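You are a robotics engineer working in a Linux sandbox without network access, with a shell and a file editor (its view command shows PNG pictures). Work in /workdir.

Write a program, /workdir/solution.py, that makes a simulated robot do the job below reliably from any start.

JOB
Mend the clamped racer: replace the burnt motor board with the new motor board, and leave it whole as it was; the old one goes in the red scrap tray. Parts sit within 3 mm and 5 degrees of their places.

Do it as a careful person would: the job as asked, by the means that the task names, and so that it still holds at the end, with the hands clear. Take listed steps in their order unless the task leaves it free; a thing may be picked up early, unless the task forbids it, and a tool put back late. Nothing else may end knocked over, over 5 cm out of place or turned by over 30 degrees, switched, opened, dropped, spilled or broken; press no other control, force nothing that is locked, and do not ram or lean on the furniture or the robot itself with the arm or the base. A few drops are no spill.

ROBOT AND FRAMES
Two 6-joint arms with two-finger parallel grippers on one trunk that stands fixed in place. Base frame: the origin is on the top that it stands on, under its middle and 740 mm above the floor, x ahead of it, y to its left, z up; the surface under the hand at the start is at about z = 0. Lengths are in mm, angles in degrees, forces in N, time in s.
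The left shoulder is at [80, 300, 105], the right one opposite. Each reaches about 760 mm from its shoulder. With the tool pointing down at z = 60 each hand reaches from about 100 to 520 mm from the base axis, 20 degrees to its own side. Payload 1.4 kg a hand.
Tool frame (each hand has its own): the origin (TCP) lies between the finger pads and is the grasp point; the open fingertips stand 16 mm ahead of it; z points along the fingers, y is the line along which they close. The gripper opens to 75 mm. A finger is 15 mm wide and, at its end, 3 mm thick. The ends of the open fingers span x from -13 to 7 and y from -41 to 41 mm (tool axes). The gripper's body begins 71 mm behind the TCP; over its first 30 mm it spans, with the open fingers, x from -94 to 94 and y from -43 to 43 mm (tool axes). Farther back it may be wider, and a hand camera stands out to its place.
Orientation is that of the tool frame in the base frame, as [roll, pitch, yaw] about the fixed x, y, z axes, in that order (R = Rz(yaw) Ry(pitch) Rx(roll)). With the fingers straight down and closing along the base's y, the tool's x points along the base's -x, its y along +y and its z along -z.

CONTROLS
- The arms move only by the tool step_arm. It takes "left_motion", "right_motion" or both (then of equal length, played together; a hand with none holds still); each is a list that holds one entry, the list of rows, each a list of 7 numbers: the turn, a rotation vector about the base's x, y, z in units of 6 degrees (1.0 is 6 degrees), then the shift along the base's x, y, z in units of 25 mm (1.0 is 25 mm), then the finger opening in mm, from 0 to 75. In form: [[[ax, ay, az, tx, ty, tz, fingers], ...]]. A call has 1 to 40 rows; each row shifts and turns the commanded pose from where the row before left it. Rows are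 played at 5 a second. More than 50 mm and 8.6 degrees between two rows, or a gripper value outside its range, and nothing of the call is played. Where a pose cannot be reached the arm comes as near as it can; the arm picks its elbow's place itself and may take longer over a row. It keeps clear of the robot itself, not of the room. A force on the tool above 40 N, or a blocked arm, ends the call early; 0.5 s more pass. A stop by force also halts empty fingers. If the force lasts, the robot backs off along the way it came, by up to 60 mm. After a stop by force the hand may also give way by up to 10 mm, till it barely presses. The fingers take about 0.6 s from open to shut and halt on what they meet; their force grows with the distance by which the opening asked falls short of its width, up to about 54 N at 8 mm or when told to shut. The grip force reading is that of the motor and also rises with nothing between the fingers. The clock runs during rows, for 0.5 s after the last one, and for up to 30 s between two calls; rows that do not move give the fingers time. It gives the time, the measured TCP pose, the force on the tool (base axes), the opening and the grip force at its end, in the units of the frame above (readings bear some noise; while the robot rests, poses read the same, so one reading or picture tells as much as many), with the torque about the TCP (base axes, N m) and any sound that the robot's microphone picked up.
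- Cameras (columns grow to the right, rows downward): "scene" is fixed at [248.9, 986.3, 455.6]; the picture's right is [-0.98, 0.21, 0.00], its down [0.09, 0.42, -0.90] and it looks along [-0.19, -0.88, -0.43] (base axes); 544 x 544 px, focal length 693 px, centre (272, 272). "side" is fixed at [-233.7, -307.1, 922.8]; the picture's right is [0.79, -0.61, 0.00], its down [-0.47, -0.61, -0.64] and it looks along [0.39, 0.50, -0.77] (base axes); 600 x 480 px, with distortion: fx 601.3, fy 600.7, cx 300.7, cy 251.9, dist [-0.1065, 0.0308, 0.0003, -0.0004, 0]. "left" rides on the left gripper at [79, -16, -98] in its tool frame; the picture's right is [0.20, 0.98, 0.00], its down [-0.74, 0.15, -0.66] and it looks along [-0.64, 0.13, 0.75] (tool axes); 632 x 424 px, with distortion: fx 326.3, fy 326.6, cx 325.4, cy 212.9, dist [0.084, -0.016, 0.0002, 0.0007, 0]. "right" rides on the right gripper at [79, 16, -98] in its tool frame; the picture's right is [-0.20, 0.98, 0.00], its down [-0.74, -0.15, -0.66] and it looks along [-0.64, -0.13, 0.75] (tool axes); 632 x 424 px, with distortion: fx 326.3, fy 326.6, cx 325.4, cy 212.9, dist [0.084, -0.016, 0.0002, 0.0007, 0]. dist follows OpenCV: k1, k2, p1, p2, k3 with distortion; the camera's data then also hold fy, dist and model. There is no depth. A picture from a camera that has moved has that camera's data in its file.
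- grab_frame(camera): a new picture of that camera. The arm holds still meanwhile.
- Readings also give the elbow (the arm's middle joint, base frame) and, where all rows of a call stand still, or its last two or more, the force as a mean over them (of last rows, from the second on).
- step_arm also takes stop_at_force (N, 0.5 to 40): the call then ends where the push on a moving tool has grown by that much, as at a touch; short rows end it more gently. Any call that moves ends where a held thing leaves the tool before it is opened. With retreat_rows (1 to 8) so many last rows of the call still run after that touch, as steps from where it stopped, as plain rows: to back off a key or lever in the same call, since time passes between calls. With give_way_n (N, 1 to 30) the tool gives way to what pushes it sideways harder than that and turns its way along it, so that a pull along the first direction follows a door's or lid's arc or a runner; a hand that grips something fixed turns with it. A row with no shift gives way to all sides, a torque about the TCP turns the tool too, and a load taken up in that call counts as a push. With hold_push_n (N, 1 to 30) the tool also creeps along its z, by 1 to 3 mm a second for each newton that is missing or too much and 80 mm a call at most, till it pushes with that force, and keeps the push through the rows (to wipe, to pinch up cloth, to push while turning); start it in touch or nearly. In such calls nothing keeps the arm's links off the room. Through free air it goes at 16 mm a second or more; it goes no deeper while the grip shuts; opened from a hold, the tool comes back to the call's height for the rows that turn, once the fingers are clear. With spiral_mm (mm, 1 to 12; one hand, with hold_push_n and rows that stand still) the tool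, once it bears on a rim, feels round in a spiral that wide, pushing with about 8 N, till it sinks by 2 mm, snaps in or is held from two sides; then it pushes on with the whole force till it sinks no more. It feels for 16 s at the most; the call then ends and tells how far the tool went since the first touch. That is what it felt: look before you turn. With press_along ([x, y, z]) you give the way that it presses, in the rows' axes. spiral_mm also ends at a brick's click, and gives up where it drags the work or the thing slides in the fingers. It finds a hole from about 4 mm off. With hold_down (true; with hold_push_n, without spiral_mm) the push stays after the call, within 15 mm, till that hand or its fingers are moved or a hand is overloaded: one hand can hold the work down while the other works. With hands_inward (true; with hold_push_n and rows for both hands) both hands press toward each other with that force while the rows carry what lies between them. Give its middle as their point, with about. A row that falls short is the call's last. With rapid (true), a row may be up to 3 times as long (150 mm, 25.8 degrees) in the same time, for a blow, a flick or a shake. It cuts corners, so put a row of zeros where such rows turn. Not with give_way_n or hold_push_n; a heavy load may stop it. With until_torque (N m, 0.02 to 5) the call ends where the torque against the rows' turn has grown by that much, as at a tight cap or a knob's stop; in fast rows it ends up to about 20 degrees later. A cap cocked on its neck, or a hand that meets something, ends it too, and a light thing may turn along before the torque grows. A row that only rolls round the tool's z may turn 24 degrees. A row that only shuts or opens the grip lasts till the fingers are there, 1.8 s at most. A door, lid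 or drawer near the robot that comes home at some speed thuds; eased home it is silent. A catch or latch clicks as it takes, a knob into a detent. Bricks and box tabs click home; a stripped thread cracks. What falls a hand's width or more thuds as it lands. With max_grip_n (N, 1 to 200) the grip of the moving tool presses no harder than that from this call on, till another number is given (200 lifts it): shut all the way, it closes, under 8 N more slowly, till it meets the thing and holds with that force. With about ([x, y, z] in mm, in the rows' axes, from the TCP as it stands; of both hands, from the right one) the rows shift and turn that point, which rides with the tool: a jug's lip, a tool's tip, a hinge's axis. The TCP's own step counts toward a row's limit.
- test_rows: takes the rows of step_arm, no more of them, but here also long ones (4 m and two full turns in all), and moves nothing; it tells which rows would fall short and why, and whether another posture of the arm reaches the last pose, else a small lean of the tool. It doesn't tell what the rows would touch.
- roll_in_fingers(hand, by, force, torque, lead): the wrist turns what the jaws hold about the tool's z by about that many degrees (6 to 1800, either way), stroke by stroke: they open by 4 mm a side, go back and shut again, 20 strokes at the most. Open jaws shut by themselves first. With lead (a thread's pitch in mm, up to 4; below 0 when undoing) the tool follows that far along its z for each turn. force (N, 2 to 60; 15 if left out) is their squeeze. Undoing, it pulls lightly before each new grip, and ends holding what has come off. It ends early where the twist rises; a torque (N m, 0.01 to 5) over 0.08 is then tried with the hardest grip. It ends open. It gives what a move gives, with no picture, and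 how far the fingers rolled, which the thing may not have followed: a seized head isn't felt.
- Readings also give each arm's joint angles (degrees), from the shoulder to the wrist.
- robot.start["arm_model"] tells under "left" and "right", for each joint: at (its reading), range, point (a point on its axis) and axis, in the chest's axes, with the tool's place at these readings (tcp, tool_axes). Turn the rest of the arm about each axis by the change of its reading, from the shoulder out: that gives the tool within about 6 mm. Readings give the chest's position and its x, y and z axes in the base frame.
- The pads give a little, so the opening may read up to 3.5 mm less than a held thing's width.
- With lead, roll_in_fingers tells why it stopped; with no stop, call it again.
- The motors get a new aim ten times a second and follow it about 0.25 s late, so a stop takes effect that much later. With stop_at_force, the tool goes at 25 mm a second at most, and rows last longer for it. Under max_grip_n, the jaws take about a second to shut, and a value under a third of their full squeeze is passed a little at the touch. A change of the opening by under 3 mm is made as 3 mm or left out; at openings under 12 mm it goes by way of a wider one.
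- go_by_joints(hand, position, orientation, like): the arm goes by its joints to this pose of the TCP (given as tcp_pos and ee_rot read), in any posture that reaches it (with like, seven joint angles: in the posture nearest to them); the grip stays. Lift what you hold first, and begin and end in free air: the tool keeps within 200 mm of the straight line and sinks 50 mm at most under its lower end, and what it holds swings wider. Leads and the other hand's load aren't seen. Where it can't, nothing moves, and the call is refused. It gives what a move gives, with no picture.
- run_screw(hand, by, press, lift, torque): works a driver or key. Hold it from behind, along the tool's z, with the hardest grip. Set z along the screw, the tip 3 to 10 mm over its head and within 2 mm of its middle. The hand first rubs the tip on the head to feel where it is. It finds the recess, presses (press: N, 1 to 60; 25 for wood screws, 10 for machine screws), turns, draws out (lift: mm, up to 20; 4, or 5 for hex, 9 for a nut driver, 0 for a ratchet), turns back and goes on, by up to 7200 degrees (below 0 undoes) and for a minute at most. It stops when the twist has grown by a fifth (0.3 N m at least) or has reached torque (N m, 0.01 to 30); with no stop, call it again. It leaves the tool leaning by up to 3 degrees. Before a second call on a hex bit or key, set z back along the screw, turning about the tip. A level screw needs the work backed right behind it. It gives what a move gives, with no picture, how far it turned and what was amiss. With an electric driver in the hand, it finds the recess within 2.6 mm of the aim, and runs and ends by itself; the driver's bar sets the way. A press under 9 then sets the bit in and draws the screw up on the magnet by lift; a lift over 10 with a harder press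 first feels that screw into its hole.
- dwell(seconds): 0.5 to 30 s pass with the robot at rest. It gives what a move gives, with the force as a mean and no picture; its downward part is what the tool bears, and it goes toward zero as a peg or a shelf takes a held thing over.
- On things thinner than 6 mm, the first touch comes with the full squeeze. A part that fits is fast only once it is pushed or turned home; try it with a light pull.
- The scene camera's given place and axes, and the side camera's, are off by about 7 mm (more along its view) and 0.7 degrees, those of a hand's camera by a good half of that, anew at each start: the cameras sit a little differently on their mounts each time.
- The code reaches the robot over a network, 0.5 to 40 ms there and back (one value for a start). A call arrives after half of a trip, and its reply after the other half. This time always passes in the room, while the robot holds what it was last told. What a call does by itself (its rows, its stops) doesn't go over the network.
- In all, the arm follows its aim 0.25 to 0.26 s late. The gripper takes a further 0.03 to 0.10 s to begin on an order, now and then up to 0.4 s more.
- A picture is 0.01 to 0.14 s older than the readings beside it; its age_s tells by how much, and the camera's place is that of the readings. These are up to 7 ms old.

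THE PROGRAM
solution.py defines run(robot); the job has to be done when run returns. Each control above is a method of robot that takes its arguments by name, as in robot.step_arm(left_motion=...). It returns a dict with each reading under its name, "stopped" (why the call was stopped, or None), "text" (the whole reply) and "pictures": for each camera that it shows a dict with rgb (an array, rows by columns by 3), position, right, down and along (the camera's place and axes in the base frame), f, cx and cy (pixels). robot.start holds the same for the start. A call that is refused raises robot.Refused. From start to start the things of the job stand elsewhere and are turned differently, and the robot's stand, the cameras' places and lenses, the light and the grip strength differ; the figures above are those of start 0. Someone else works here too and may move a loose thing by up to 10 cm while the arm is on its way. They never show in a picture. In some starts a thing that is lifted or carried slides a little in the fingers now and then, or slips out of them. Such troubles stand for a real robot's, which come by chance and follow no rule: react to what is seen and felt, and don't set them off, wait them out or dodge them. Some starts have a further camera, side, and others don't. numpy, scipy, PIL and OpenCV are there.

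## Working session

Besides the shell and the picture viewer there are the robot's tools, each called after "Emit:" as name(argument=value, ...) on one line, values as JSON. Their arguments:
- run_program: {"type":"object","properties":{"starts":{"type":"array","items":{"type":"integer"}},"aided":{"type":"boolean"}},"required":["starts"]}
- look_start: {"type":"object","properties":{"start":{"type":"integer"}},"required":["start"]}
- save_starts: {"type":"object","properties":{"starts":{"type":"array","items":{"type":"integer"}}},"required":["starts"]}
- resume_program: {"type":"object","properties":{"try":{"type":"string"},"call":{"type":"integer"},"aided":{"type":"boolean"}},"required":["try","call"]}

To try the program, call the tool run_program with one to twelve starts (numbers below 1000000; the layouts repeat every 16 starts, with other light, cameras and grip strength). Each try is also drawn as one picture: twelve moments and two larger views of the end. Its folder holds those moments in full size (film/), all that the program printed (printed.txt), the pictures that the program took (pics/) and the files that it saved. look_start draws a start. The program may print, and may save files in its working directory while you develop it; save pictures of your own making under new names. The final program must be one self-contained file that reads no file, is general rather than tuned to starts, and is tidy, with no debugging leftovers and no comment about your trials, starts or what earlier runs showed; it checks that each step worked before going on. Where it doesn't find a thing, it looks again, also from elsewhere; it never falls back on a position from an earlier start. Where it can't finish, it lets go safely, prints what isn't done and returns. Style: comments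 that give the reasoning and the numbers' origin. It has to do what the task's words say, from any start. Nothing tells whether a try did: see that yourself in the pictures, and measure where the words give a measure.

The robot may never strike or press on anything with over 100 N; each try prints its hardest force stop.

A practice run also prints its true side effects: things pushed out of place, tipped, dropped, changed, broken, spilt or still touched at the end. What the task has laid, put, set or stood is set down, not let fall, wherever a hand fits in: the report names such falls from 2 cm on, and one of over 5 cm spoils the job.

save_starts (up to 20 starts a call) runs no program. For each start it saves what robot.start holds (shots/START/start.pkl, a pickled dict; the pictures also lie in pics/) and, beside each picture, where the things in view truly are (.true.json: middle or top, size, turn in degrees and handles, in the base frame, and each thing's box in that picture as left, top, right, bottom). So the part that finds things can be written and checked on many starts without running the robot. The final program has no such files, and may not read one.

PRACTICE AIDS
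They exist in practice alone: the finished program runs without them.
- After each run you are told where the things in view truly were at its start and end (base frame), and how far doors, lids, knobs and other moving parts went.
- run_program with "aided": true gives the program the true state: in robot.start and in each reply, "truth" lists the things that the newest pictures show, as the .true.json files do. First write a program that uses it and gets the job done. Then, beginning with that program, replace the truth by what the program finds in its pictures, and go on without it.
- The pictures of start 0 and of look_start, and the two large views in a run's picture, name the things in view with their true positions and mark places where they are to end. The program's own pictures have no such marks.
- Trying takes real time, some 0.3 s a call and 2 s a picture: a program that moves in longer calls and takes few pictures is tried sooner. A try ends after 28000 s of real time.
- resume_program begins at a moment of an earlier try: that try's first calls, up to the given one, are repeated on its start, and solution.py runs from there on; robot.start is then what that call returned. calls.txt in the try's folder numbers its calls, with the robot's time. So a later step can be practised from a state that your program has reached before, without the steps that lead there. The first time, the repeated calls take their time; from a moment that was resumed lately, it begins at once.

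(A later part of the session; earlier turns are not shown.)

```bash
cd /workdir; cat src/a_geometry.py src/b_models.py src/c_vision.py
```

```text
"""Replace the burnt motor board of the clamped racer.

The racer carries a stack on four posts: motor board, flight controller, canopy. The program
takes the stack apart, lays the burnt board in the red tray and builds the stack up again round
the new board.

The arms' readings are some degrees off and the posts leave under a millimetre of play, so every
grasp and every fit is steered by the hand's own camera: outline models of the things are laid
over the picture, and the same sightings correct the readings of the joints.

Lengths are in mm, angles in degrees, forces in N. A pose is a 4 x 4 matrix.
"""
import re
from contextlib import suppress

import cv2
import numpy as np
from scipy.ndimage import gaussian_filter1d
from scipy.optimize import lsq_linear
from scipy.spatial import ConvexHull
from scipy.spatial.transform import Rotation


class Mishap(Exception):
    """A step did not work, but may work at another attempt."""


class GiveUp(Exception):
    """The job cannot be finished."""


# ---------------------------------------------------------------------------------- geometry

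DOWN = np.diag([-1.0, 1.0, -1.0])   # fingers down, closing along y, camera looking toward +x
CORNERS = ((1, 1), (-1, 1), (-1, -1), (1, -1))


def turn(vector):
    return cv2.Rodrigues(np.radians(np.array(vector, float)))[0]


def turn_of(matrix):
    return np.degrees(cv2.Rodrigues(np.ascontiguousarray(matrix[:3, :3]))[0].ravel())


def pose(position=(0, 0, 0), axes=None, yaw=0.0):
    out = np.eye(4)
    out[:3, :3] = turn([0, 0, yaw]) if axes is None else turn([0, 0, yaw]) @ axes
    out[:3, 3] = position
    return out


def inverse(T):
    return pose(-T[:3, :3].T @ T[:3, 3], T[:3, :3].T)


def apply(T, points):
    return np.asarray(points, float) @ T[:3, :3].T + T[:3, 3]


def raised(T, height):
    return pose([0, 0, height]) @ T


def moved(T, step, pivot):
    """T shifted by step[:3] and turned by step[3:6] about the pivot."""
    R = turn(step[3:6])
    return pose(pivot + step[:3] + R @ (T[:3, 3] - pivot), R @ T[:3, :3])


def difference(T, base):
    """The shift and the turn that take base to T."""
    return np.r_[T[:3, 3] - base[:3, 3], turn_of(T[:3, :3] @ base[:3, :3].T)]


def yaw_of(T):
    return float(np.degrees(np.arctan2(T[1, 0] - T[0, 1], T[0, 0] + T[1, 1])))


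def heading(tool):
    """The yaw of a hand whose fingers point roughly down."""
    return yaw_of(tool @ pose(axes=DOWN))


def lean_of(tool):
    """How far such a hand leans about the line along which it closes, raising its camera."""
    return float(np.degrees(np.arcsin(np.clip(tool[2, 0], -1, 1))))


def tilt_of(T):
    return float(np.degrees(np.arccos(np.clip(T[2, 2], -1, 1))))


def levelled(T):
    return pose(T[:3, 3], yaw=yaw_of(T))


def wrap(angle):
    return (angle + 180) % 360 - 180


def length(vectors):
    return np.linalg.norm(vectors, axis=-1)


def rectangle(x0, x1, y0, y1, z=0.0):
    return np.array([(x0, y0, z), (x1, y0, z), (x1, y1, z), (x0, y1, z)], float)


def disc(x, y, radius, z=0.0):
    a = np.radians(np.arange(0, 360, 30))
    return np.c_[x + radius * np.cos(a), y + radius * np.sin(a), np.full(len(a), z)]


def rounded(half_x, half_y, radius, z=0.0):
    """A rectangle with round corners."""
    return np.array([(sx * (half_x - radius) + radius * np.cos(a),
                      sy * (half_y - radius) + radius * np.sin(a), z)
                     for k, (sx, sy) in enumerate(CORNERS)
                     for a in np.radians(90 * k + np.array([0, 45, 90]))])


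def arrow(tip, neck, tail, wing, shaft, z):
    """An arrow that points along -x: three places along it and two half widths."""
    side = [(neck, wing), (neck, shaft), (tail, shaft)]
    return np.array([(tip, 0, z)] + [(x, y, z) for x, y in side]
                    + [(x, -y, z) for x, y in side[::-1]], float)


def prism(polygon, z0, z1):
    return np.vstack([np.c_[polygon[:, :2], np.full(len(polygon), z)] for z in (z0, z1)])


class Solid:
    """A convex body, which hides what lies behind it and stands in the hand's way."""

    def __init__(self, *points):
        self.points = np.vstack(points)
        self.planes = np.unique(ConvexHull(self.points).equations.round(4), axis=0)


# ------------------------------------------------------------------------------- the things

# Hue, the half width of its range and the least saturation of each paint.
HUES = {'red': (0, 16, 0.36), 'orange': (18, 14, 0.42), 'green': (136, 42, 0.22),
        'blue': (218, 23, 0.20), 'purple': (272, 27, 0.22)}

# For each kind of outline, a mix of red, green and blue that is higher inside it than outside.
MIXES = {'red': (1, -1.15, 0), 'orange': (1, -0.3, -0.7), 'green': (-1, 1, 0), 'blue': (-1, 0, 1),
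         'purple': (0.5, -1, 0.5), 'hole': (0, 0, -1), 'rib': (0, 0, -1), 'strip': (-1, 1.15, 0),
         'white on grey': (0.5, 0.5, 0), 'white on green': (0.6, 0, 0.4),
         'white on purple': (0, 1, 0), 'finger': (-0.33, -0.33, -0.33)}

POST_PITCH = 15.25   # the posts stand on the usual 30.5 mm square
POST_TOP = 67.0      # above the table, as are the parts' seats


class Outline:
    """An edge to look for: a flat polygon or, with bulky, the silhouette of a convex body.

    inner and outer name the paint that must show on either side; sides picks some of a
    polygon's sides; reach (pixels) limits the search where a like edge lies close by.
    """

    def __init__(self, points, kind, bulky=False, inner=None, outer=None, sides=None, reach=99):
        self.points = np.array(points, float)
        self.kind, self.bulky, self.inner, self.outer = kind, bulky, inner, outer
        self.sides, self.reach = sides, reach

    def placed(self, T):
        return Outline(apply(T, self.points), self.kind, self.bulky, self.inner, self.outer,
                       self.sides, self.reach)


class Thing:
    """A thing's model, and where it was last seen.

    Its origin is the middle of its underside and its x points to the racer's tail. patches are
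    (polygon, weight) on its top face, positive where its paint shows. Turned by symmetry
    degrees it serves as well. All sizes were measured in the hand cameras' pictures.
    """

    def __init__(self, name, paint, half, height, outlines, solids, patches, symmetry=360):
        self.name, self.paint, self.half, self.height = name, paint, np.array(half), height
        self.outlines, self.solids, self.patches = outlines, solids, patches
        self.symmetry = symmetry
        self.lettering = self.scorched = None   # these tell the motor boards apart
        self.sighting = None   # (arm, its joint readings, the pose in its tool frame)
        self.trusted = False   # nothing is known to have moved it since

    def note(self, arm, angles, T):
        """Keep the pose as the arm saw it, so that a later calibration corrects it too."""
        self.sighting = (arm, angles, inverse(arm.true_pose(angles)) @ T)

    @property
    def in_hand(self):
        return self.sighting[2]

    @property
    def pose(self):
        arm, angles, in_tool = self.sighting
        return arm.true_pose(arm.angles if arm.load is self else angles) @ in_tool

    @property
    def lying(self):
        """Its pose; a tilt under 5 degrees is put down to the camera."""
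        T = self.pose
        return levelled(T) if tilt_of(T) < 5 else T


class Part(Thing):
    """A part of the stack. seat: its underside's height there; entry: the height from which
    on it fits closely; tips: how far above its underside the fingertips hold it; grasps: the
    hand's possible yaws against it."""

    def __init__(self, *model, seat, entry, tips, grasps, symmetry=360):
        super().__init__(*model, symmetry)
        self.seat, self.entry, self.tips, self.grasps = seat, entry, tips, grasps
        self.rests = 0      # how often it was set down on its present way
        self.attempts = 0   # how often it was offered to the racer in its present grip
        self.fittings = 0   # how often it was left on the racer
        self.middle = np.array([0, 0, self.height / 2])
        self.flip = pose(2 * self.middle, turn([180, 0, 0]))   # turns it over on the spot
        self.underside = [outline.placed(self.flip) for outline in self.outlines
                          if outline.kind in (self.paint, 'hole')]
        self.width = 2 * self.half[1]
        self.opening = min(self.width + 18, 75)   # 9 mm of room for each finger

    def grasp(self, yaw, lean=0):
        """The tool's pose in the part's frame. The fingertips are 16 mm ahead of the TCP, and
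        one of their corners dips by 0.1 mm for each degree of lean."""
        tips = pose([0, 0, self.tips + abs(lean) / 15], DOWN @ turn([0, lean, 0]), yaw)
        return tips @ pose([0, 0, -16])

    @property
    def corners(self):
        return np.vstack([solid.points for solid in self.solids])


def holes(radius, paint):
    return [Outline(disc(sx * POST_PITCH, sy * POST_PITCH, radius, 10), 'hole', outer=paint,
                    reach=4) for sx, sy in CORNERS]


def face_patches(half):
    return [(rounded(half + 6, half + 6, 3), -0.4), (rounded(half, half, 3), 0.5)]


# Boards are held 3 mm above their underside, so that the fingertips stay off what lies below.
def motor_board(name, outlines, patches, symmetry):
    edge = rounded(21, 21, 3)
    outlines = [Outline(prism(edge, 7.5, 10), 'blue', True, 'blue')] + holes(1.75, 'blue') + outlines
    return Part(name, 'blue', (21, 21), 10, outlines, [Solid(prism(edge, 0, 10))],
                face_patches(21) + patches, seat=44, entry=POST_TOP, tips=3,
                grasps=(0, 90, 180, 270), symmetry=symmetry)


def burnt_board():
    board = motor_board('burnt motor board', [], [(disc(0, 0, 9), -1)], 90)
    board.scorched = True
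    return board


def new_board():
    ribs = [Outline(rectangle(s * 8, s * 17.5, y - 0.7, y + 0.7, 10), 'rib', sides=[0, 2], reach=3)
            for s in (1, -1) for y in range(-8, 9, 4)]
    board = motor_board('new motor board', ribs, [(rectangle(-2.5, 2.5, -13.5, 13.5), -1)], 360)
    board.scorched = False
    # Only its lettering, "4 x 45 A", tells which way round it lies. One sign to a millimetre,
    # as read from the racer's nose.
    board.lettering = np.array([[' +#'.index(sign) for sign in row] for row in LETTERING], float)
    return board


LETTERING = ('  #+          +# ###+   +#+ ',
             ' +#+  ++ +    ##+##+    ### ',
             '+##+  +###   ###+###+  +### ',
             '#+##   ##+  +###+++##  ####+',
             '+###  +###  +###+#+##  ##+##',
             '  ++  ++ +     + +##   #  ++')


def flight_controller():
    body = prism(rounded(20, 20, 3), 0, 10)
    mark = arrow(-12.75, 0.1, 11.3, 9.3, 3.2, 10)
    outlines = [Outline(body, 'purple', True, 'purple'),
                Outline(mark, 'white on purple', outer='purple')] + holes(1.95, 'purple')
    return Part('flight controller', 'purple', (20, 20), 10, outlines, [Solid(body)],
                face_patches(20) + [(mark, -2.5)], seat=54, entry=POST_TOP, tips=3,
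                grasps=(0, 90, 180, 270))


def canopy():
    body = np.vstack([prism(rounded(27, 27, 3.5), 0, 30.6), rounded(23.25, 23.25, 2.25, 36)])
    mark = arrow(-11.95, 0.1, 10.55, 8.75, 3.0, 36)
    outlines = [Outline(body, 'green', True, 'green'), Outline(mark, 'white on green', outer='green')]
    camera = Solid(prism(rectangle(-44, -27, -11, 11), 10, 32))
    # With its camera it is 70 mm long, too long for the fingers: it is only taken across.
    part = Part('canopy', 'green', (27, 27), 36, outlines, [Solid(body), camera],
                face_patches(24) + [(mark, -2.5)], seat=40, entry=44, tips=12, grasps=(0, 180))
    part.underside = outlines[:1]
    return part


def scrap_tray():
    body = np.vstack([rounded(52, 67, 10, 0), rounded(55, 70, 13, 25)])
    walls = [rectangle(s * 47, s * 55, -70, 70) for s in (1, -1)]
    walls += [rectangle(-55, 55, s * 62, s * 70) for s in (1, -1)]
    solids = [Solid(prism(rectangle(-52, 52, -67, 67), 0, TRAY_FLOOR - 1))]
    solids += [Solid(prism(wall, 0, 25)) for wall in walls]
    return Thing('scrap tray', 'red', (55, 70), 25, [Outline(body, 'red', True, 'red')], solids,
                 [(rounded(70, 85, 20), -0.6), (rounded(55, 70, 13), 0.5)], 180)


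TRAY_FLOOR = 4.0


def racer_frame():
    """The frame in its clamp; the origin is on the table, under the stack's middle."""
    outlines = [Outline(arrow(-55.1, -45.8, -37.8, 6.8, 2.35, 40), 'white on grey')]
    solids = [Solid(prism(rounded(62, 48, 6), 0, 6)), Solid(prism(rounded(58, 31, 10), 37, 40)),
              Solid(prism(rectangle(-23.5, 23.5, -23.5, 23.5), 40, 44))]
    for sx, sy in CORNERS:
        x, y = 72 * sx, 86 * sy   # a motor, at the end of an arm that points at the middle
        along = pose(yaw=np.degrees(np.arctan2(y, x)))
        beam = apply(along, prism(rectangle(30, 112, -6.6, 6.6), 35.1, 39.9))
        solids += [Solid(beam), Solid(prism(disc(x, y, 14), 35, 56.4)),
                   Solid(prism(disc(x, y, 2.2), 56.4, 70)),
                   Solid(prism(disc(sx * POST_PITCH, sy * POST_PITCH, 1.5), 44, POST_TOP))]
        outlines += [Outline(apply(pose([x, y, 0], yaw=yaw), rectangle(6.7, 11.8, -2.4, 2.4, 56.45)),
                             'orange', inner='orange', reach=5) for yaw in range(30, 360, 60)]
        if sx < 0:   # the front arms are red, with a dark strip along them
            strip = apply(along, rectangle(50, 92, -3.05, 3.05, 40.4))
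            outlines += [Outline(beam, 'red', True, 'red'),
                         Outline(strip, 'strip', outer='red', sides=[0, 2])]
    return Thing('racer', None, (86, 100), 70, outlines, solids, [])


def finger_outlines(gap):
    """The edges of the open fingers that the hand's camera sees, in the tool frame."""
    out = []
    for s in (1, -1):
        front = [(7, 0, 16), (7, 2.76, 16), (7, 7.54, -11), (7, 17.97, -36), (7, 0, -36)]
        inside = [(7, 0, 16), (-4.85, 0, 16), (-29, 0, -15), (7, 0, -15)]
        for points, sides in ((front, [0, 1, 2]), (inside, [0, 1])):
            out.append(Outline([(x, s * (gap / 2 + d), z) for x, d, z in points], 'finger',
                               sides=sides))
    return out


# A finger's sections from the tip back: z and the least x in the tool frame, and its thickness.
FINGER_SECTIONS = ((16, -5, 3), (-11, -27, 7.5), (-40, -62, 20), (-62, -90, 29))


def hand_solids(gap):
    """The fingers and the gripper's body in the tool frame, 1 mm larger than they are."""
    out = [Solid(prism(rectangle(-94, 25, -70, 70), -62, -72))]
    for s in (1, -1):
        layers = [rectangle(x - 1, 8, s * (gap / 2 - 1), s * (gap / 2 + thick + 1), z + 1)
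                  for z, x, thick in FINGER_SECTIONS]
        out += [Solid(*layers[:2]), Solid(*layers[1:])]
    return out


def hand_probes(opening, width):
    """Points round the hand and its camera, in the tool frame, to test the room it needs while
    the fingers go between that opening and a part's width."""
< truncated lines 368-396 >
...).as_matrix())


def planes_of(solids, T):
    return [solid.planes @ inverse(T) for solid in solids]


class View:
    """A picture of a hand's camera, with the place it was taken from."""

    def __init__(self, arm, picture):
        self.arm, self.angles, self.gap = arm, arm.angles, arm.gap
        self.raw = np.asarray(picture['rgb'])
        self.focal = np.array([picture['f'], picture.get('fy', picture['f'])], float)
        self.centre = np.array([picture['cx'], picture['cy']], float)
        self.lens = np.array(picture.get('dist', np.zeros(5)), float)
        self.hand = hand_solids(self.gap)
        self.refresh()

    def refresh(self):
        """Take up the arm's newest calibration."""
        self.rgb = self.raw * self.arm.gains
        self.tool = self.arm.true_pose(self.angles)
        self.place = self.tool @ self.arm.mount
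        self.eye, self.to_camera = self.place[:3, 3], inverse(self.place)
        self.fingers = planes_of(self.hand, self.tool)

    def project(self, points):
        P = apply(self.to_camera, points)
        x, y = (P[..., k] / np.maximum(P[..., 2], 1.0) for k in (0, 1))
        k1, k2, p1, p2, k3 = self.lens
        r2 = np.minimum(x * x + y * y, 2.5)   # the polynomial folds back far outside the picture
        k = 1 + r2 * (k1 + r2 * (k2 + r2 * k3))
        return np.stack([x * k + 2 * p1 * x * y + p2 * (r2 + 2 * x * x),
                         y * k + 2 * p2 * x * y + p1 * (r2 + 2 * y * y)], -1) * self.focal + self.centre

    def ray(self, pixel):
        flat = np.reshape((pixel - self.centre) / self.focal, (1, 1, 2))
        return self.place[:3, :3] @ np.r_[cv2.undistortPoints(flat, np.eye(3), self.lens).ravel(), 1]

    def ground(self, pixel, z):
        """Where a pixel's ray comes down to height z, if that is within sight."""
        ray = self.ray(pixel)
        reach = (z - self.eye[2]) / min(ray[2], -1e-6)
        return self.eye + ray * reach if reach * length(ray) < SIGHT else None

    def sample(self, pixels, image=None):
        pixels = pixels.astype(np.float32)
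        return cv2.remap(self.rgb if image is None else image, pixels[..., 0], pixels[..., 1],
                         cv2.INTER_LINEAR)

    def shows(self, points, screens):
        """Which points lie in the picture with none of the screens (sets of planes) in front."""
        pixels = self.project(points)
        seen = np.all((pixels > 4) & (pixels < np.array(self.rgb.shape[1::-1]) - 5), -1)
        seen &= apply(self.to_camera, points)[..., 2] > 20
        rays = points[seen] - self.eye
        free = np.ones(len(rays), bool)
        for planes in screens:
            # Clip each ray by the planes. They are set 0.3 mm in, or a body would hide its skin.
            speed = rays @ planes[:, :3].T
            at = -(planes @ np.r_[self.eye, 1] + 0.3) / np.where(speed == 0, 1e-9, speed)
            free &= np.where(speed < 0, at, 0).max(1).clip(0) >= np.where(speed < 0, 1, at).min(1).clip(None, 1)
        seen[seen] = free
        return seen


def trace(view, outline, T):
    """Points about 3 pixels apart along an outline: in the model's frame and in the picture,
    the inward normal there, and the share of a full step that each stands for."""
    P = apply(view.to_camera @ T, outline.points)
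    flat = P[:, :2] / np.maximum(P[:, 2:], 10)
    ring = np.arange(len(P))
    if outline.bulky:
        ring = cv2.convexHull(flat.astype(np.float32), returnPoints=False).ravel()
    following = np.roll(ring, -1)
    sense = np.sign(np.sum(flat[ring, 0] * flat[following, 1] - flat[ring, 1] * flat[following, 0]))
    if outline.sides is not None:
        ring, following = ring[outline.sides], following[outline.sides]
    steps = length(flat[following] - flat[ring]) * view.focal[0] / 3
    counts = np.clip(np.round(steps - 0.5), 1, 80).astype(int)
    first, last = (outline.points[np.repeat(k, counts)] for k in (ring, following))
    points = first + (last - first) * np.concatenate([np.arange(1, n + 1) / (n + 1) for n in counts])[:, None]
    pixels = view.project(apply(T, points))
    along = view.project(apply(T, points + 0.01 * (last - first))) - pixels
    normals = sense * np.c_[-along[:, 1], along[:, 0]] / (length(along)[:, None] + 1e-12)
    return points, pixels, normals, np.repeat(np.minimum(steps / counts, 1), counts)


def find_edges(view, outline, pixels, normals, reach):
    """The best edge along each normal, to a fraction of a pixel, and the trust in it (0 to 1)."""
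    reach = min(reach, outline.reach)
    offsets = np.arange(-reach - 3, reach + 3.01, 0.5)
    line = pixels[:, None] + offsets[:, None] * normals[:, None]
    beside = np.c_[-normals[:, 1], normals[:, 0]][:, None]
    rgb = sum(view.sample(line + k * beside) for k in (-1, 0, 1)) / 3
    slope = 2 * gaussian_filter1d(rgb @ np.float32(MIXES[outline.kind]), 1.6, axis=1, order=1)
    contrast = slope / (gaussian_filter1d(rgb.max(2), 4, axis=1) + 15)
    score = np.minimum(contrast, 0.25 + 0.1 * contrast)   # among clear edges, nearness decides
    for paint, shift in ((outline.inner, -5), (outline.outer, 5)):
        if paint:
            score = score * np.roll(likeness(rgb, paint), shift, 1)
    peak = (slope >= np.roll(slope, 1, 1)) & (slope > np.roll(slope, -1, 1)) & (np.abs(offsets) <= reach)
    best = np.argmax(np.where(peak, score * (1 - 0.5 * (offsets / reach) ** 2), -1), 1)
    rows, best = np.arange(len(best)), best.clip(1, len(offsets) - 2)
    a, b, c = (slope[rows, best + k] for k in (-1, 0, 1))
    offset = offsets[best] + 0.5 * np.clip(0.5 * (a - c) / np.minimum(a - 2 * b + c, -1e-6), -1, 1)
    return (pixels + offset[:, None] * normals,
            np.clip((score[rows, best] * peak[rows, best] - 0.015) / 0.06, 0, 1))


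class Fit:
    """A model laid over a picture, by robust least squares on the distances to its edges.

    The pose starts at start (else at guess) and is drawn toward guess, which is good to about
    shift mm and tilt degrees. reaches are the search widths in pixels, round by round.
    Results: pose, spread (its covariance), match (the share of the outline in view that has an
    edge within a pixel) and amount (that outline's length in steps of 3 pixels).
    """

    def __init__(self, view, outlines, solids, screens, guess, shift, tilt, start=None,
                 reaches=(10, 7, 5, 4, 3, 2, 2), pivot=None):
        pivot = guess[:3, 3] if pivot is None else pivot
        # Blur makes all outlines of one kind look a little larger or smaller, by about half a
        # pixel; that is fitted as well, so that it is not taken for nearness.
        kinds = sorted({outline.kind for outline in outlines})
        prior = np.diag(1 / np.r_[[shift] * 3, [tilt] * 3, [0.5] * len(kinds)] ** 2)
        state = np.zeros(6 + len(kinds))
        if start is not None:
            state[:6] = difference(start, guess)
        self.pose, self.spread, self.match, self.amount = guess, None, 0.0, 0.0
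        for reach in reaches:
            T = moved(guess, state, pivot)
            found = self.edges(view, outlines, T, screens + planes_of(solids, T), reach, kinds)
            if found is None:
                return
            points, targets, normals, trust, share, kind = found
            for k in range(4):
                world = apply(moved(guess, state, pivot), points)
                pixels = view.project(world)
                slope = np.stack([((view.project(world + 0.01 * axis) - pixels) * normals).sum(1) / 0.01
                                  for axis in np.eye(3)], 1)
                jacobian = np.c_[slope, np.radians(np.cross(world - pivot - state[:3], slope)), kind]
                miss = ((targets - pixels) * normals).sum(1) - kind @ state[6:]
                scale = max(0.45, reach / (3 + k))
                weighted = jacobian.T * trust * share / (1 + (miss / scale) ** 2) ** 2 / (2 * scale) ** 2
                firmness = weighted @ jacobian + prior
                state = state + np.linalg.solve(firmness, weighted @ miss - prior @ state)
        self.pose, self.spread = moved(guess, state, pivot), np.linalg.inv(firmness)[:6, :6]
        self.amount = share[(np.abs(miss) < 1) & (trust > 0.2)].sum()
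        self.match = self.amount / share.sum()

    def merit(self):
        return self.match ** 2 * self.amount

    @staticmethod
    def edges(view, outlines, T, screens, reach, kinds):
        traces = [trace(view, outline, T) for outline in outlines]
        seen = view.shows(apply(T, np.vstack([points for points, *_ in traces])), screens)
        masks = np.split(seen, np.cumsum([len(points) for points, *_ in traces]))
        found = []
        for outline, traced, mask in zip(outlines, traces, masks):
            if mask.any():
                points, pixels, normals, share = (values[mask] for values in traced)
                targets, trust = find_edges(view, outline, pixels, normals, reach)
                kind = np.eye(len(kinds))[[kinds.index(outline.kind)] * len(points)]
                found.append((points, targets, normals, trust, share, kind))
        return [np.concatenate(column) for column in zip(*found)] if found else None


def match_face(view, thing, guess, span, yaws, screens):
    """Slide and turn the thing's top face over the picture, within span mm of the guess.
    Returns the best pose and its score, which is 1 for a perfect match."""
    cell = max(thing.half) / 24
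    size = int(1.35 * length(thing.half) / cell)
    steps = np.arange(-size - int(span / cell), size + int(span / cell) + 1) * cell
    X, Y = np.meshgrid(steps, steps)
    points = apply(guess, np.stack([X, Y, np.full_like(X, thing.height)], -1))
    paint = likeness(view.sample(view.project(points)), thing.paint)
    plane = np.float32((paint - 0.4) * view.shows(points, screens))   # what is hidden counts 0
    results = []
    for yaw in yaws:
        face = np.zeros((2 * size + 1, 2 * size + 1), np.float32)
        for polygon, weight in thing.patches:
            corners = (apply(pose(yaw=yaw), polygon)[:, :2] / cell + size) * 16
            cv2.fillPoly(face, [corners.round().astype(np.int32)], float(weight), shift=4)
        scores = cv2.matchTemplate(plane, cv2.GaussianBlur(face, (0, 0), 0.8), cv2.TM_CCORR)
        _, score, _, (column, row) = cv2.minMaxLoc(scores)
        results.append((score / (0.6 * face[face > 0].sum() - 0.4 * face[face < 0].sum()),
                        steps[column + size], steps[row + size], yaw))
    score, x, y, yaw = max(results)
    return guess @ pose([x, y, 0], yaw=yaw), score


def fit_any_way_round(view, thing, screens, guess, shift):
    """All things are nearly square, so the match of a face may be off by quarter turns."""
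    fits = []
    for yaw in range(0, thing.symmetry, 90):
        fits.append(Fit(view, thing.outlines, thing.solids, screens, guess @ pose(yaw=yaw), shift, 4))
        if not 0.3 < fits[-1].match < 0.9:   # it is something else, or it is right
            break
    return max(fits, key=lambda fit: fit.match)


def read_lettering(view, thing, T):
    """T, turned by half a turn if the lettering reads better that way round."""
    rows, columns = thing.lettering.shape
    Y, X = np.meshgrid((columns - 1) / 2 - np.arange(columns), (rows - 1) / 2 - np.arange(rows))
    red = view.sample(view.project(apply(T, np.stack([X, Y, np.full_like(X, thing.height)], -1))))[..., 0]
    return T if np.sum((red - red[::-1, ::-1]) * thing.lettering) >= 0 else T @ pose(yaw=180)


def looks_scorched(view, T, screens):
    """Whether a motor board is the burnt one; None if too little of it shows. Its middle has
    about half the blue of its rim, where the new one has as much or more."""
    rings = apply(T, [disc(0, 0, radius, 10) for radius in (5, 17)])
    blue, seen = view.sample(view.project(rings))[..., 2], view.shows(rings, screens)
    if seen.sum(1).min() < 4:
        return None
    return bool(np.median(blue[0][seen[0]]) < 0.8 * np.median(blue[1][seen[1]]))


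def paint_patches(view, thing, floor):
    """Patches of the thing's paint and rough size: their pixels, and their place on that floor."""
    mask = np.uint8(likeness(cv2.blur(view.rgb, (3, 3)), thing.paint) > 0.5)
    mask = cv2.morphologyEx(mask, cv2.MORPH_CLOSE, np.ones((5, 5), np.uint8))
    _, labels, stats, centres = cv2.connectedComponentsWithStats(mask)
    for label in 1 + np.argsort(-stats[1:, 4])[:8]:
        point = view.ground(centres[label], floor + 0.8 * thing.height)
        if point is not None:
            distance = length(point - view.eye)
            expected = 4 * thing.half.prod() * (view.eye[2] - point[2]) / distance
            # Fingers may hide most of it; its sides and the picture's rim make it look larger.
            if 0.25 < stats[label, 4] * (distance / view.focal[0]) ** 2 / expected < 6:
                yield np.argwhere(labels == label)[:, ::-1], np.r_[point[:2], floor]


def convex_shape(pixels):
    """The convex hull round its centroid and scaled to unit area; that centroid and scale."""
    hull = cv2.convexHull(np.float32(pixels))[:, 0]
    moments = cv2.moments(hull)
    area = max(moments['m00'], 1)
    centroid = np.array([moments['m10'], moments['m01']]) / area
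    return np.float32((hull - centroid) / area ** 0.5), centroid, area ** 0.5


def silhouette_poses(view, part, pixels, distance):
    """Poses, with the top toward the camera, whose silhouette is most like a patch's."""
    shape, centroid, size = convex_shape(pixels)
    ray = view.ray(centroid) / length(view.ray(centroid))
    body, ranked, out = part.solids[0].points - part.middle, [], []
    for R in Rotation.random(2000, random_state=0).as_matrix():   # about 10 degrees apart
        if R[:, 2] @ ray < 0:
            other, _, other_size = convex_shape(view.project(view.eye + ray * distance + body @ R.T))
            T = pose(view.eye + ray * distance * other_size / size, R) @ pose(-part.middle)
            ranked.append((cv2.intersectConvexConvex(shape, other)[0], T))
    for _, T in sorted(ranked, key=lambda pair: -pair[0])[:60]:
        if all(T[:3, 2] @ other[:3, 2] < 0.95 for other in out):
            out.append(T)
    return out[:6]


def fit_tumbled(view, part, screens, pixels, distance):
    """Fit a part that may lie any way up: first its bare shape, then each way round, both with
    the marks of its top and with its plain underside toward the camera."""
    def fit(outlines, T, shift):
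        return Fit(view, outlines, part.solids, screens, T, shift, shift, pivot=apply(T, part.middle))

    bare = [outline for outline in part.outlines if outline.kind in (part.paint, 'hole')]
    shape = max((fit(bare, T, 15) for T in silhouette_poses(view, part, pixels, distance)),
                key=Fit.merit)
    if shape.match < 0.5:
        return shape
    return max((fit(outlines, shape.pose @ side @ pose(yaw=yaw), 6) for yaw in range(0, 360, 90)
                for outlines, side in ((part.outlines, np.eye(4)), (part.underside, part.flip))),
               key=Fit.merit)
```

```bash
cd /workdir; tail -12 src/b_models.py; head -25 src/c_vision.py; cat src/d_arm.py src/e_table.py
```

```text
    """Points round the hand and its camera, in the tool frame, to test the room it needs while
    the fingers go between that opening and a part's width."""
    levels, backs, thicknesses = np.array(FINGER_SECTIONS[::-1], float).T
    points = []
    for z in range(16, -62, -13):   # each slice is taken as wide as it is at its top
        back, thick = (np.interp(z - 13, levels, values) for values in (backs, thicknesses))
        points += [(x, s * y, z) for s in (1, -1) for y in (width / 2, opening / 2 + thick)
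                   for x in np.linspace(back, 7, int((7 - back) / 14) + 2)]
    points += [(x, y, -62) for x in (-94, 0, 47, 94) for y in (-43, 0, 43)]
    return np.array(points + [(112, y, -75) for y in (-35, 0, 35)], float)


# ------------------------------------------------------------------------------------ seeing

SIGHT = 560   # farther off, a board is under 25 pixels wide


def likeness(rgb, paint):
    """How well each pixel shows the paint, from 0 to 1; hue hardly changes with the light."""
    flat = np.ascontiguousarray(rgb, np.float32).reshape(-1, 1, 3)
    hue, saturation, value = cv2.cvtColor(flat, cv2.COLOR_RGB2HSV).reshape(-1, 3).T
    middle, width, least = HUES[paint]
    saturation = saturation * value / (value + 8)   # grain makes near black look coloured
    return (np.clip((width - np.abs(wrap(hue - middle))) / 8 + 0.5, 0, 1)
            * np.clip((saturation - least) / 0.12 + 0.5, 0, 1)
            * np.clip((value - 16) / 10, 0, 1)).reshape(rgb.shape[:-1])


def camera_pose(picture):
    axes = np.array([picture['right'], picture['down'], picture['along']], float).T
    return pose(picture['position'], Rotation.from_matrix(axes).as_matrix())


def planes_of(solids, T):
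    return [solid.planes @ inverse(T) for solid in solids]


# ------------------------------------------------------------------------------------ moving

class Arm:
    """One arm. Poses given to it and by it are true ones, as far as its calibration goes."""

    def __init__(self, robot, side):
        self.robot, self.side = robot, side
        model, chest = robot.start['arm_model'][side], np.array(robot.start['chest position'])
        self.joints = [k for k, axis in enumerate(model['axis']) if np.any(axis)]
        self.zero, axes, points, ranges = (np.array(model[key], float)[self.joints]
                                           for key in ('at', 'axis', 'point', 'range'))
        self.axes, self.points = axes / length(axes)[:, None], points + chest
        self.limits = ranges + [2, -2]   # friction puts the command a little beyond the reading
        self.end = pose(np.array(model['tcp']) + chest,
                        Rotation.from_matrix(np.array(model['tool_axes']).T).as_matrix())
        self.base = self.points[0, :2]
        self.offsets = np.zeros(6)   # true joint angles less the read ones
        self.gains = np.ones(3, np.float32)   # they take the colour cast out of its camera
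        self.order = 75.0            # the opening last asked for
        self.load = None             # the part in the fingers
        self.sounds = []             # what the microphone picked up during its moves
        self.read(robot.start)
        self.given_mount = inverse(self.chain(self.angles)[0]) @ camera_pose(robot.start['pictures'][side])
        self.mount = self.given_mount

    def chain(self, angles, in_tool=np.eye(4)):
        """The pose of the tool, or of a frame fixed to it, and its change with each joint."""
        T, axes, points = np.eye(4), [], []
        for axis, point, angle in zip(self.axes, self.points, angles - self.zero):
            axes.append(T[:3, :3] @ axis)
            points.append(apply(T, point))
            R = turn(axis * angle)
            T = T @ pose(point - R @ point, R)
        T = T @ self.end @ in_tool
        return T, np.c_[np.radians(np.cross(axes, T[:3, 3] - points)), axes].T

    def solve(self, T, angles, offsets, limits):
        """Joint readings for a pose. At a joint's limit the tool leans and keeps its place."""
        weights = np.array([1, 1, 1, 0.4, 0.4, 0.4])
        angles = np.clip(angles, *limits.T)
        for _ in range(30):
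            now, jacobian = self.chain(angles + offsets)
            step = lsq_linear(jacobian * weights[:, None], difference(T, now) * weights,
                              np.clip(limits.T - angles, -20, 20), method='bvls').x
            angles = angles + step
            if np.abs(step).max() < 0.01:
                break
        return angles

    def true_pose(self, angles):
        return self.chain(angles + self.offsets)[0]

    @property
    def tool(self):
        return self.true_pose(self.angles)

    def bearing(self, places):
        away = np.asarray(places)[..., :2] - self.base
        return np.degrees(np.arctan2(away[..., 1], away[..., 0]))

    def posture(self, T):
        """Joint readings for a pose with the fingers roughly down, wherever the arm is now."""
        bearing = self.bearing(T[:3, 3])
        wrist = wrap(heading(T) - bearing)
        seed = np.r_[bearing * self.axes[0, 2], self.zero[1:5], wrist * self.axes[5, 2]]
        return self.solve(T, seed, self.offsets, self.limits)

    def bends_to(self, T):
        """Whether the joints allow that pose."""
        return length(difference(T, self.true_pose(self.posture(T)))) < 0.5

    def take_reading(self, T, angles):
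        """The joint angles are given coarsely; refine them by the tool's pose as it was read."""
        self.angles = self.solve(T, angles, 0, self.limits + [-30, 30])

    def read(self, reply):
        axes = Rotation.from_euler('xyz', reply[self.side + '_ee_rot'], degrees=True).as_matrix()
        self.take_reading(pose(reply[self.side + '_tcp_pos'], axes),
                          np.array(reply[self.side + '_joint angles'], float)[self.joints])
        self.gap, self.squeeze = reply[self.side + '_finger_gap'], reply[self.side + '_gripper_force']
        self.sounds += re.findall(r'\w+', str(reply.get('heard', '')))
        self.reply = reply

    def look(self):
        picture = self.robot.grab_frame(camera=self.side)['pictures'][self.side]
        self.take_reading(camera_pose(picture) @ inverse(self.given_mount), self.angles)
        return View(self, picture)

    def grips(self, part):
        """Whether the gap fits the part; the pads make it read up to 3.5 mm less."""
        return part.width - 4 < self.gap < part.width + 0.2 and self.squeeze > 5

    def unload(self):
        """The part is no longer held; where it lies now has to be seen."""
        part = self.load
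        part.note(self, self.angles, part.pose)
        part.trusted, self.load = False, None
        return part

    def motion(self, steps, opening):
        """Steps (shift in mm, turn in degrees) as the robot takes them."""
        rows = [np.r_[step[3:] / 6, step[:3] / 25, opening].tolist() for step in steps]
        return {self.side + '_motion': [rows]}

    def play(self, steps, **options):
        """Play steps; returns why they were stopped, if so."""
        for first in range(0, len(steps), 40):
            try:
                self.read(self.robot.step_arm(**self.motion(steps[first:first + 40], self.order), **options))
            except self.robot.Refused as refusal:
                raise Mishap(f'a move was refused: {refusal}')
            if self.load and self.gap < self.load.width - 10:
                raise Mishap(f'the {self.unload().name} left the fingers')
            if self.reply['stopped']:
                break
        return self.reply['stopped']

    def path(self, goal, pace):
        """Poses along the straight line to the goal, each with its joint readings as a seed.
        The turn follows the joints, so the wrist goes the way round that its limits allow."""
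        start, end = self.tool, self.posture(goal)
        count = int(np.ceil(max(length(goal[:3, 3] - start[:3, 3]) / pace, 1,
                                np.abs(end - self.angles)[[0, 5]].sum() / 6,
                                length(difference(goal, start)[3:]) / 6)))
        shares = np.arange(1, count + 1)[:, None] / count
        seeds = self.angles + shares * (end - self.angles)
        places = start[:3, 3] + shares * (goal[:3, 3] - start[:3, 3])
        # Within 160 mm of its own foot the hand may meet it, so there the line bends round.
        away = places[:, :2] - self.base
        radii = length(np.array([start[:2, 3], goal[:2, 3]]) - self.base)
        least = np.minimum(radii[0] + shares * (radii[1] - radii[0]), 160)
        places[:, :2] = self.base + away * np.maximum(least / length(away)[:, None], 1)
        return [(pose(place, self.true_pose(seed)[:3, :3]), seed) for place, seed in zip(places, seeds)]

    def steps(self, path):
        """Rows are steps from the commanded pose, which friction keeps a little apart from the
        read one; stepping by the change of the reading wanted keeps that lead."""
        poses = [self.chain(self.angles)[0]]
        poses += [self.chain(self.solve(T, seed, self.offsets, self.limits))[0] for T, seed in path]
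        return [difference(after, before) for before, after in zip(poses, poses[1:])]

    def reaches(self, goal, opening):
        """Whether the robot lets the hand come down to the goal, with 3 mm to spare all round."""
        path, seed = self.path(raised(goal, 80), 25)[::-4][::-1], self.posture(goal)
        around = [(pose([3 * sx, 3 * sy, 0]) @ goal, seed) for sx, sy in CORNERS]
        reply = self.robot.test_rows(**self.motion(self.steps(path + around), opening))
        short = reply.get(self.side + ' hand would fall short', '').split('(')[0]
        return all(int(row) <= len(path) for row in re.findall(r'\d+', short))

    def follow(self, path, **options):
        steps = []
        for step in self.steps(path):
            parts = int(max(length(step[:3]) / 45, length(step[3:]) / 8)) + 1   # a row's limits
            steps += [step / parts] * parts
        return self.play(steps, **options)

    def glide(self, goal, pace=25, **options):
        """Go straight to the goal, at pace mm to a row of 0.2 s."""
        return self.follow(self.path(goal, pace), **options)

    def settle(self, goal, within, pace=25):
        """Go to the goal, and repeat for what friction leaves over."""
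        for _ in range(3):
            stopped = self.glide(goal, pace)
            if stopped:
                raise Mishap(f'the {self.side} hand was stopped: {stopped}')
            if length(goal[:3, 3] - self.tool[:3, 3]) < within:
                break

    def lower(self, goal, force, beyond=0.0):
        """Go down to the goal, or that far beyond, until something is touched. Returns how high
        above the goal the hand is then. Friction can pass for a touch, so a stop short of the
        goal only counts when a second push gets hardly farther."""
        height = np.inf
        for _ in range(4):
            stopped = self.glide(raised(goal, -beyond), 4, stop_at_force=force)
            before, height = height, self.tool[2, 3] - goal[2, 3]
            if height < 1.5 or (stopped and height > before - 3):
                break
        return height

    def set_fingers(self, opening):
        self.order = opening
        self.play([np.zeros(6)] * 3)

    def calibrate_colours(self, views):
        """The lower edge of every picture shows the gripper's body. It is a neutral grey, on
        which the table throws 2 % more red and 5 % less blue."""
        grey = np.mean([view.raw[-40:, 200:430] for view in views], (0, 1, 2))
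        self.gains = np.float32([1.02, 1, 0.95] * grey[1:2] / grey)

    def calibrate_mount(self, views):
        """Find the camera's true place on the hand from the fingers, which it always sees.
        Its given axes are good to 0.4 degrees, its given place only to several mm."""
        fits = [(view, Fit(view, finger_outlines(view.gap), [], [], view.tool, 6, 0.4,
                           reaches=(30, 25, 20, 12, 8, 5, 3, 2), pivot=view.eye)) for view in views]
        best = max(fit.match for _, fit in fits)
        if best > 0.6:
            steps = [difference(inverse(fit.pose) @ view.place, self.mount)
                     for view, fit in fits if fit.match > 0.85 * best]
            self.mount = moved(self.mount, np.median(steps, 0), self.mount[:3, 3])
        return best > 0.6


class Calibration:
    """The constant errors of both arms' joint readings, found from what the cameras see: the
    clamped racer never moves, and it and all loose things stand level at a known height."""

    def __init__(self, arms):
        self.arms, self.sightings, self.racer = arms, [], None

    def add(self, view, fit, floor=None):
        """Take in a fit of the racer or, with its floor's height, of a loose thing."""
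        if floor is None and self.racer is None:
            self.racer = pose([*fit.pose[:2, 3], 0], yaw=yaw_of(fit.pose))
        # Backlash and sag add about 1 mm and 0.3 degrees, which tells more at a distance.
        slack = 1 + length(fit.pose[:3, 3] - view.eye) / 300
        spread = fit.spread + np.diag([slack ** 2] * 3 + [0.4 ** 2] * 3)
        rows = [0, 1, 2, 3, 4, 5] if floor is None else [2, 3, 4]
        whiten = np.linalg.inv(np.linalg.cholesky(spread[np.ix_(rows, rows)])) @ np.eye(6)[rows]
        self.sightings.append((view.arm, view.angles, inverse(view.tool) @ fit.pose, floor, whiten))
        for _ in range(3):
            self.improve()
        view.refresh()

    def improve(self):
        """One step of robust least squares on 12 joint errors and the racer's x, y and yaw."""
        prior = np.diag([1 / 2.5] * 12 + [1e-3] * 3)   # the errors are a few degrees
        left, right = [prior], [-prior @ np.r_[self.arms[0].offsets, self.arms[1].offsets, 0, 0, 0]]
        for arm, angles, in_tool, floor, whiten in self.sightings:
            T, jacobian = arm.chain(angles + arm.offsets, in_tool)
            rows, first = np.zeros((6, 15)), 6 * self.arms.index(arm)
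            rows[:, first:first + 6] = jacobian
            if floor is None:
                rows[[0, 1, 5], [12, 13, 14]] = -1
            true = self.racer if floor is None else pose([*T[:2, 3], floor], yaw=yaw_of(T))
            miss = whiten @ difference(true, T)
            weight = (1 + np.mean(miss ** 2) / 4) ** -0.5
            left.append(weight * whiten @ rows)
            right.append(weight * miss)
        step = np.linalg.lstsq(np.vstack(left), np.concatenate(right), rcond=None)[0]
        for k, arm in enumerate(self.arms):
            arm.offsets = arm.offsets + step[6 * k:6 * k + 6]
        if self.racer is not None:
            self.racer = moved(self.racer, np.r_[step[12:14], 0, 0, 0, step[14]], self.racer[:3, 3])


# --------------------------------------------------------------------------- room on the table

class Table:
    """A map of how high things stand, to choose grasps, places and ways that touch nothing."""

    CELL = 4.0
    ORIGIN = np.array([-100.0, -660.0])
    NEAR = 250   # tall things stand farther ahead, or the hands could not have started there

    def __init__(self, arms):
        X, Y = np.meshgrid(np.arange(190), np.arange(330))
        self.places = self.ORIGIN + self.CELL * np.stack([X, Y], -1)
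        self.votes = np.zeros(X.shape)   # above 0 where bare table was seen
        self.tints = {}
        # The robot's own mast, on the origin, and the arms' feet, with their plates.
        self.robot = 400.0 * (length(self.places) < 58)
        for arm in arms:
            away = np.abs(self.places - arm.base)
            self.robot += 400.0 * (length(away) < 50) + 8.0 * np.all(away < [40, 105], -1)

    def colours(self, view, screens):
        """The table's cells in a view: their tint, as logs of yellow over blue and of red over
        green, which shadows leave alone; their brightness; a weight that falls with distance."""
        points = np.dstack([self.places, np.zeros(self.votes.shape)])
        rgb = view.sample(view.project(points), cv2.blur(view.rgb, (5, 5)))
        distance = length(points - view.eye)
        return (np.log(rgb + 4) @ [[0.5, 1], [0.5, -1], [-1, 0]], rgb[..., 1],
                view.shows(points, screens) * (distance < SIGHT) * (200 / distance) ** 2)

    def learn(self, views):
        """Near the robot a camera sees mostly table, which tells its tint in that camera."""
        seen = [self.colours(view, view.fingers) for view in views]
        near = (self.places[..., 0] > 100) & (self.places[..., 0] < 290)
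        self.tints[views[0].arm] = np.median(
            np.vstack([tint[near & (weight > 0)] for tint, _, weight in seen]), 0)

    def note(self, view, screens):
        """The table's yellow varies by 0.03; the leaflet's paper has 0.13 less of it. Glare
        bleaches the table as well, so what is nearly white does not count against it."""
        tint, brightness, weight = self.colours(view, screens)
        alike = np.all(np.abs(tint - self.tints[view.arm] - [0.015, 0]) < [0.08, 0.05], -1)
        self.votes += weight * np.where(alike, 1.0, -1.0 * (brightness < 225))

    def note_under(self, part):
        """What a part covers is table, and will be free once it is gone."""
        self.votes[length(self.places - part.pose[:2, 3]) < length(part.half) + 10] = 5

    def note_obstacle(self, place):
        self.votes[length(self.places - place) < 35] = -50

    def known(self, things):
        """The heights of the modelled things alone."""
        heights = np.zeros(self.votes.shape, np.float32)
        for thing in things:
            T = thing.lying
            if T[2, 3] < 15 and tilt_of(T) < 5:   # it stands on the table
                T = raised(T, -T[2, 3])
            for solid in thing.solids:
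                points, layer = apply(T, solid.points), np.zeros_like(heights)
                cells = np.int32(np.round((points[:, :2] - self.ORIGIN) / self.CELL))
                cv2.fillConvexPoly(layer, cv2.convexHull(cells), float(points[:, 2].max()))
                heights = np.maximum(heights, layer)
        return heights

    def heights(self, things):
        """All heights. What was never seen bare is taken to rise from its rim as steeply as the
        leaflet on its stand does: 60 degrees, or 1.75 mm for each mm."""
        known = self.known(things)
        # Specks under 28 mm across that pass for table are pictures on the leaflet.
        bare = cv2.morphologyEx(np.uint8((self.votes > 0) | (known > 0)), cv2.MORPH_OPEN,
                                np.ones((7, 7), np.uint8)) > 0
        depth = self.distances(bare)
        # The leaflet faces the robot and its sides are sheer, so in a wide patch the depth counts
        # from the front rim. It may stand askew: the greatest within 40 mm sideways is taken.
        X = self.places[..., 0]
        wide = ~bare & (X > self.NEAR) & (cv2.dilate(depth, np.ones((21, 21), np.uint8)) > 30)
        behind = np.nan_to_num(X - np.fmax.accumulate(np.where(bare, X, np.nan), 1))
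        sheer = wide * cv2.dilate(behind, np.ones((21, 1), np.uint8))
        # Its lowest 12 mm mirror the table's tint and are missed.
        depth = np.maximum(depth, cv2.dilate(sheer, np.ones((7, 7), np.uint8)))
        return np.maximum(np.maximum(known, self.robot), 1.75 * np.maximum(depth - self.CELL, 0))

    def distances(self, mask):
        return cv2.distanceTransform(np.uint8(~mask), cv2.DIST_L2, 5) * self.CELL

    def at(self, image, places):
        cells = np.float32((places - self.ORIGIN) / self.CELL)
        return cv2.remap(np.float32(image), cells[..., 0], cells[..., 1], cv2.INTER_LINEAR)

    def room(self, heights, probes, places, yaws):
        """The least room sideways (places by yaws) of probes, whose z is their true height."""
        out = np.full((len(places), len(yaws)), np.inf)
        levels = np.maximum(probes[:, 2] // 4 * 4, 0)
        for z in np.unique(levels):
            free = self.distances(heights > z)
            for k, yaw in enumerate(yaws):
                points = places[:, None] + apply(pose(yaw=yaw), probes[levels == z])[:, :2]
                out[:, k] = np.minimum(out[:, k], self.at(free, points).min(1))
        return out - self.CELL / 2


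def strain(arm, places, headings):
    """A cost (places by headings) for working there with the fingers down. The arm is best at
    170 to 260 mm from its foot; its wrist turns 118 degrees either way, of which some are kept
    for corrections."""
    radius = length(places - arm.base)[:, None]
    wrist = np.abs(wrap(headings - arm.bearing(places)[:, None]))
    cost = (np.maximum(radius - 260, 0) / 80) ** 2 + (np.maximum(170 - radius, 0) / 30) ** 2
    return np.where(wrist < 106, cost + (wrist / 90) ** 4, np.inf)


def crowding(room):
    """A cost for having less than 30 mm of room, which soars under 10 mm."""
    return (np.maximum(30 - room, 0) / 14) ** 2 + (np.maximum(10 - room, 0) / 2.5) ** 2
```

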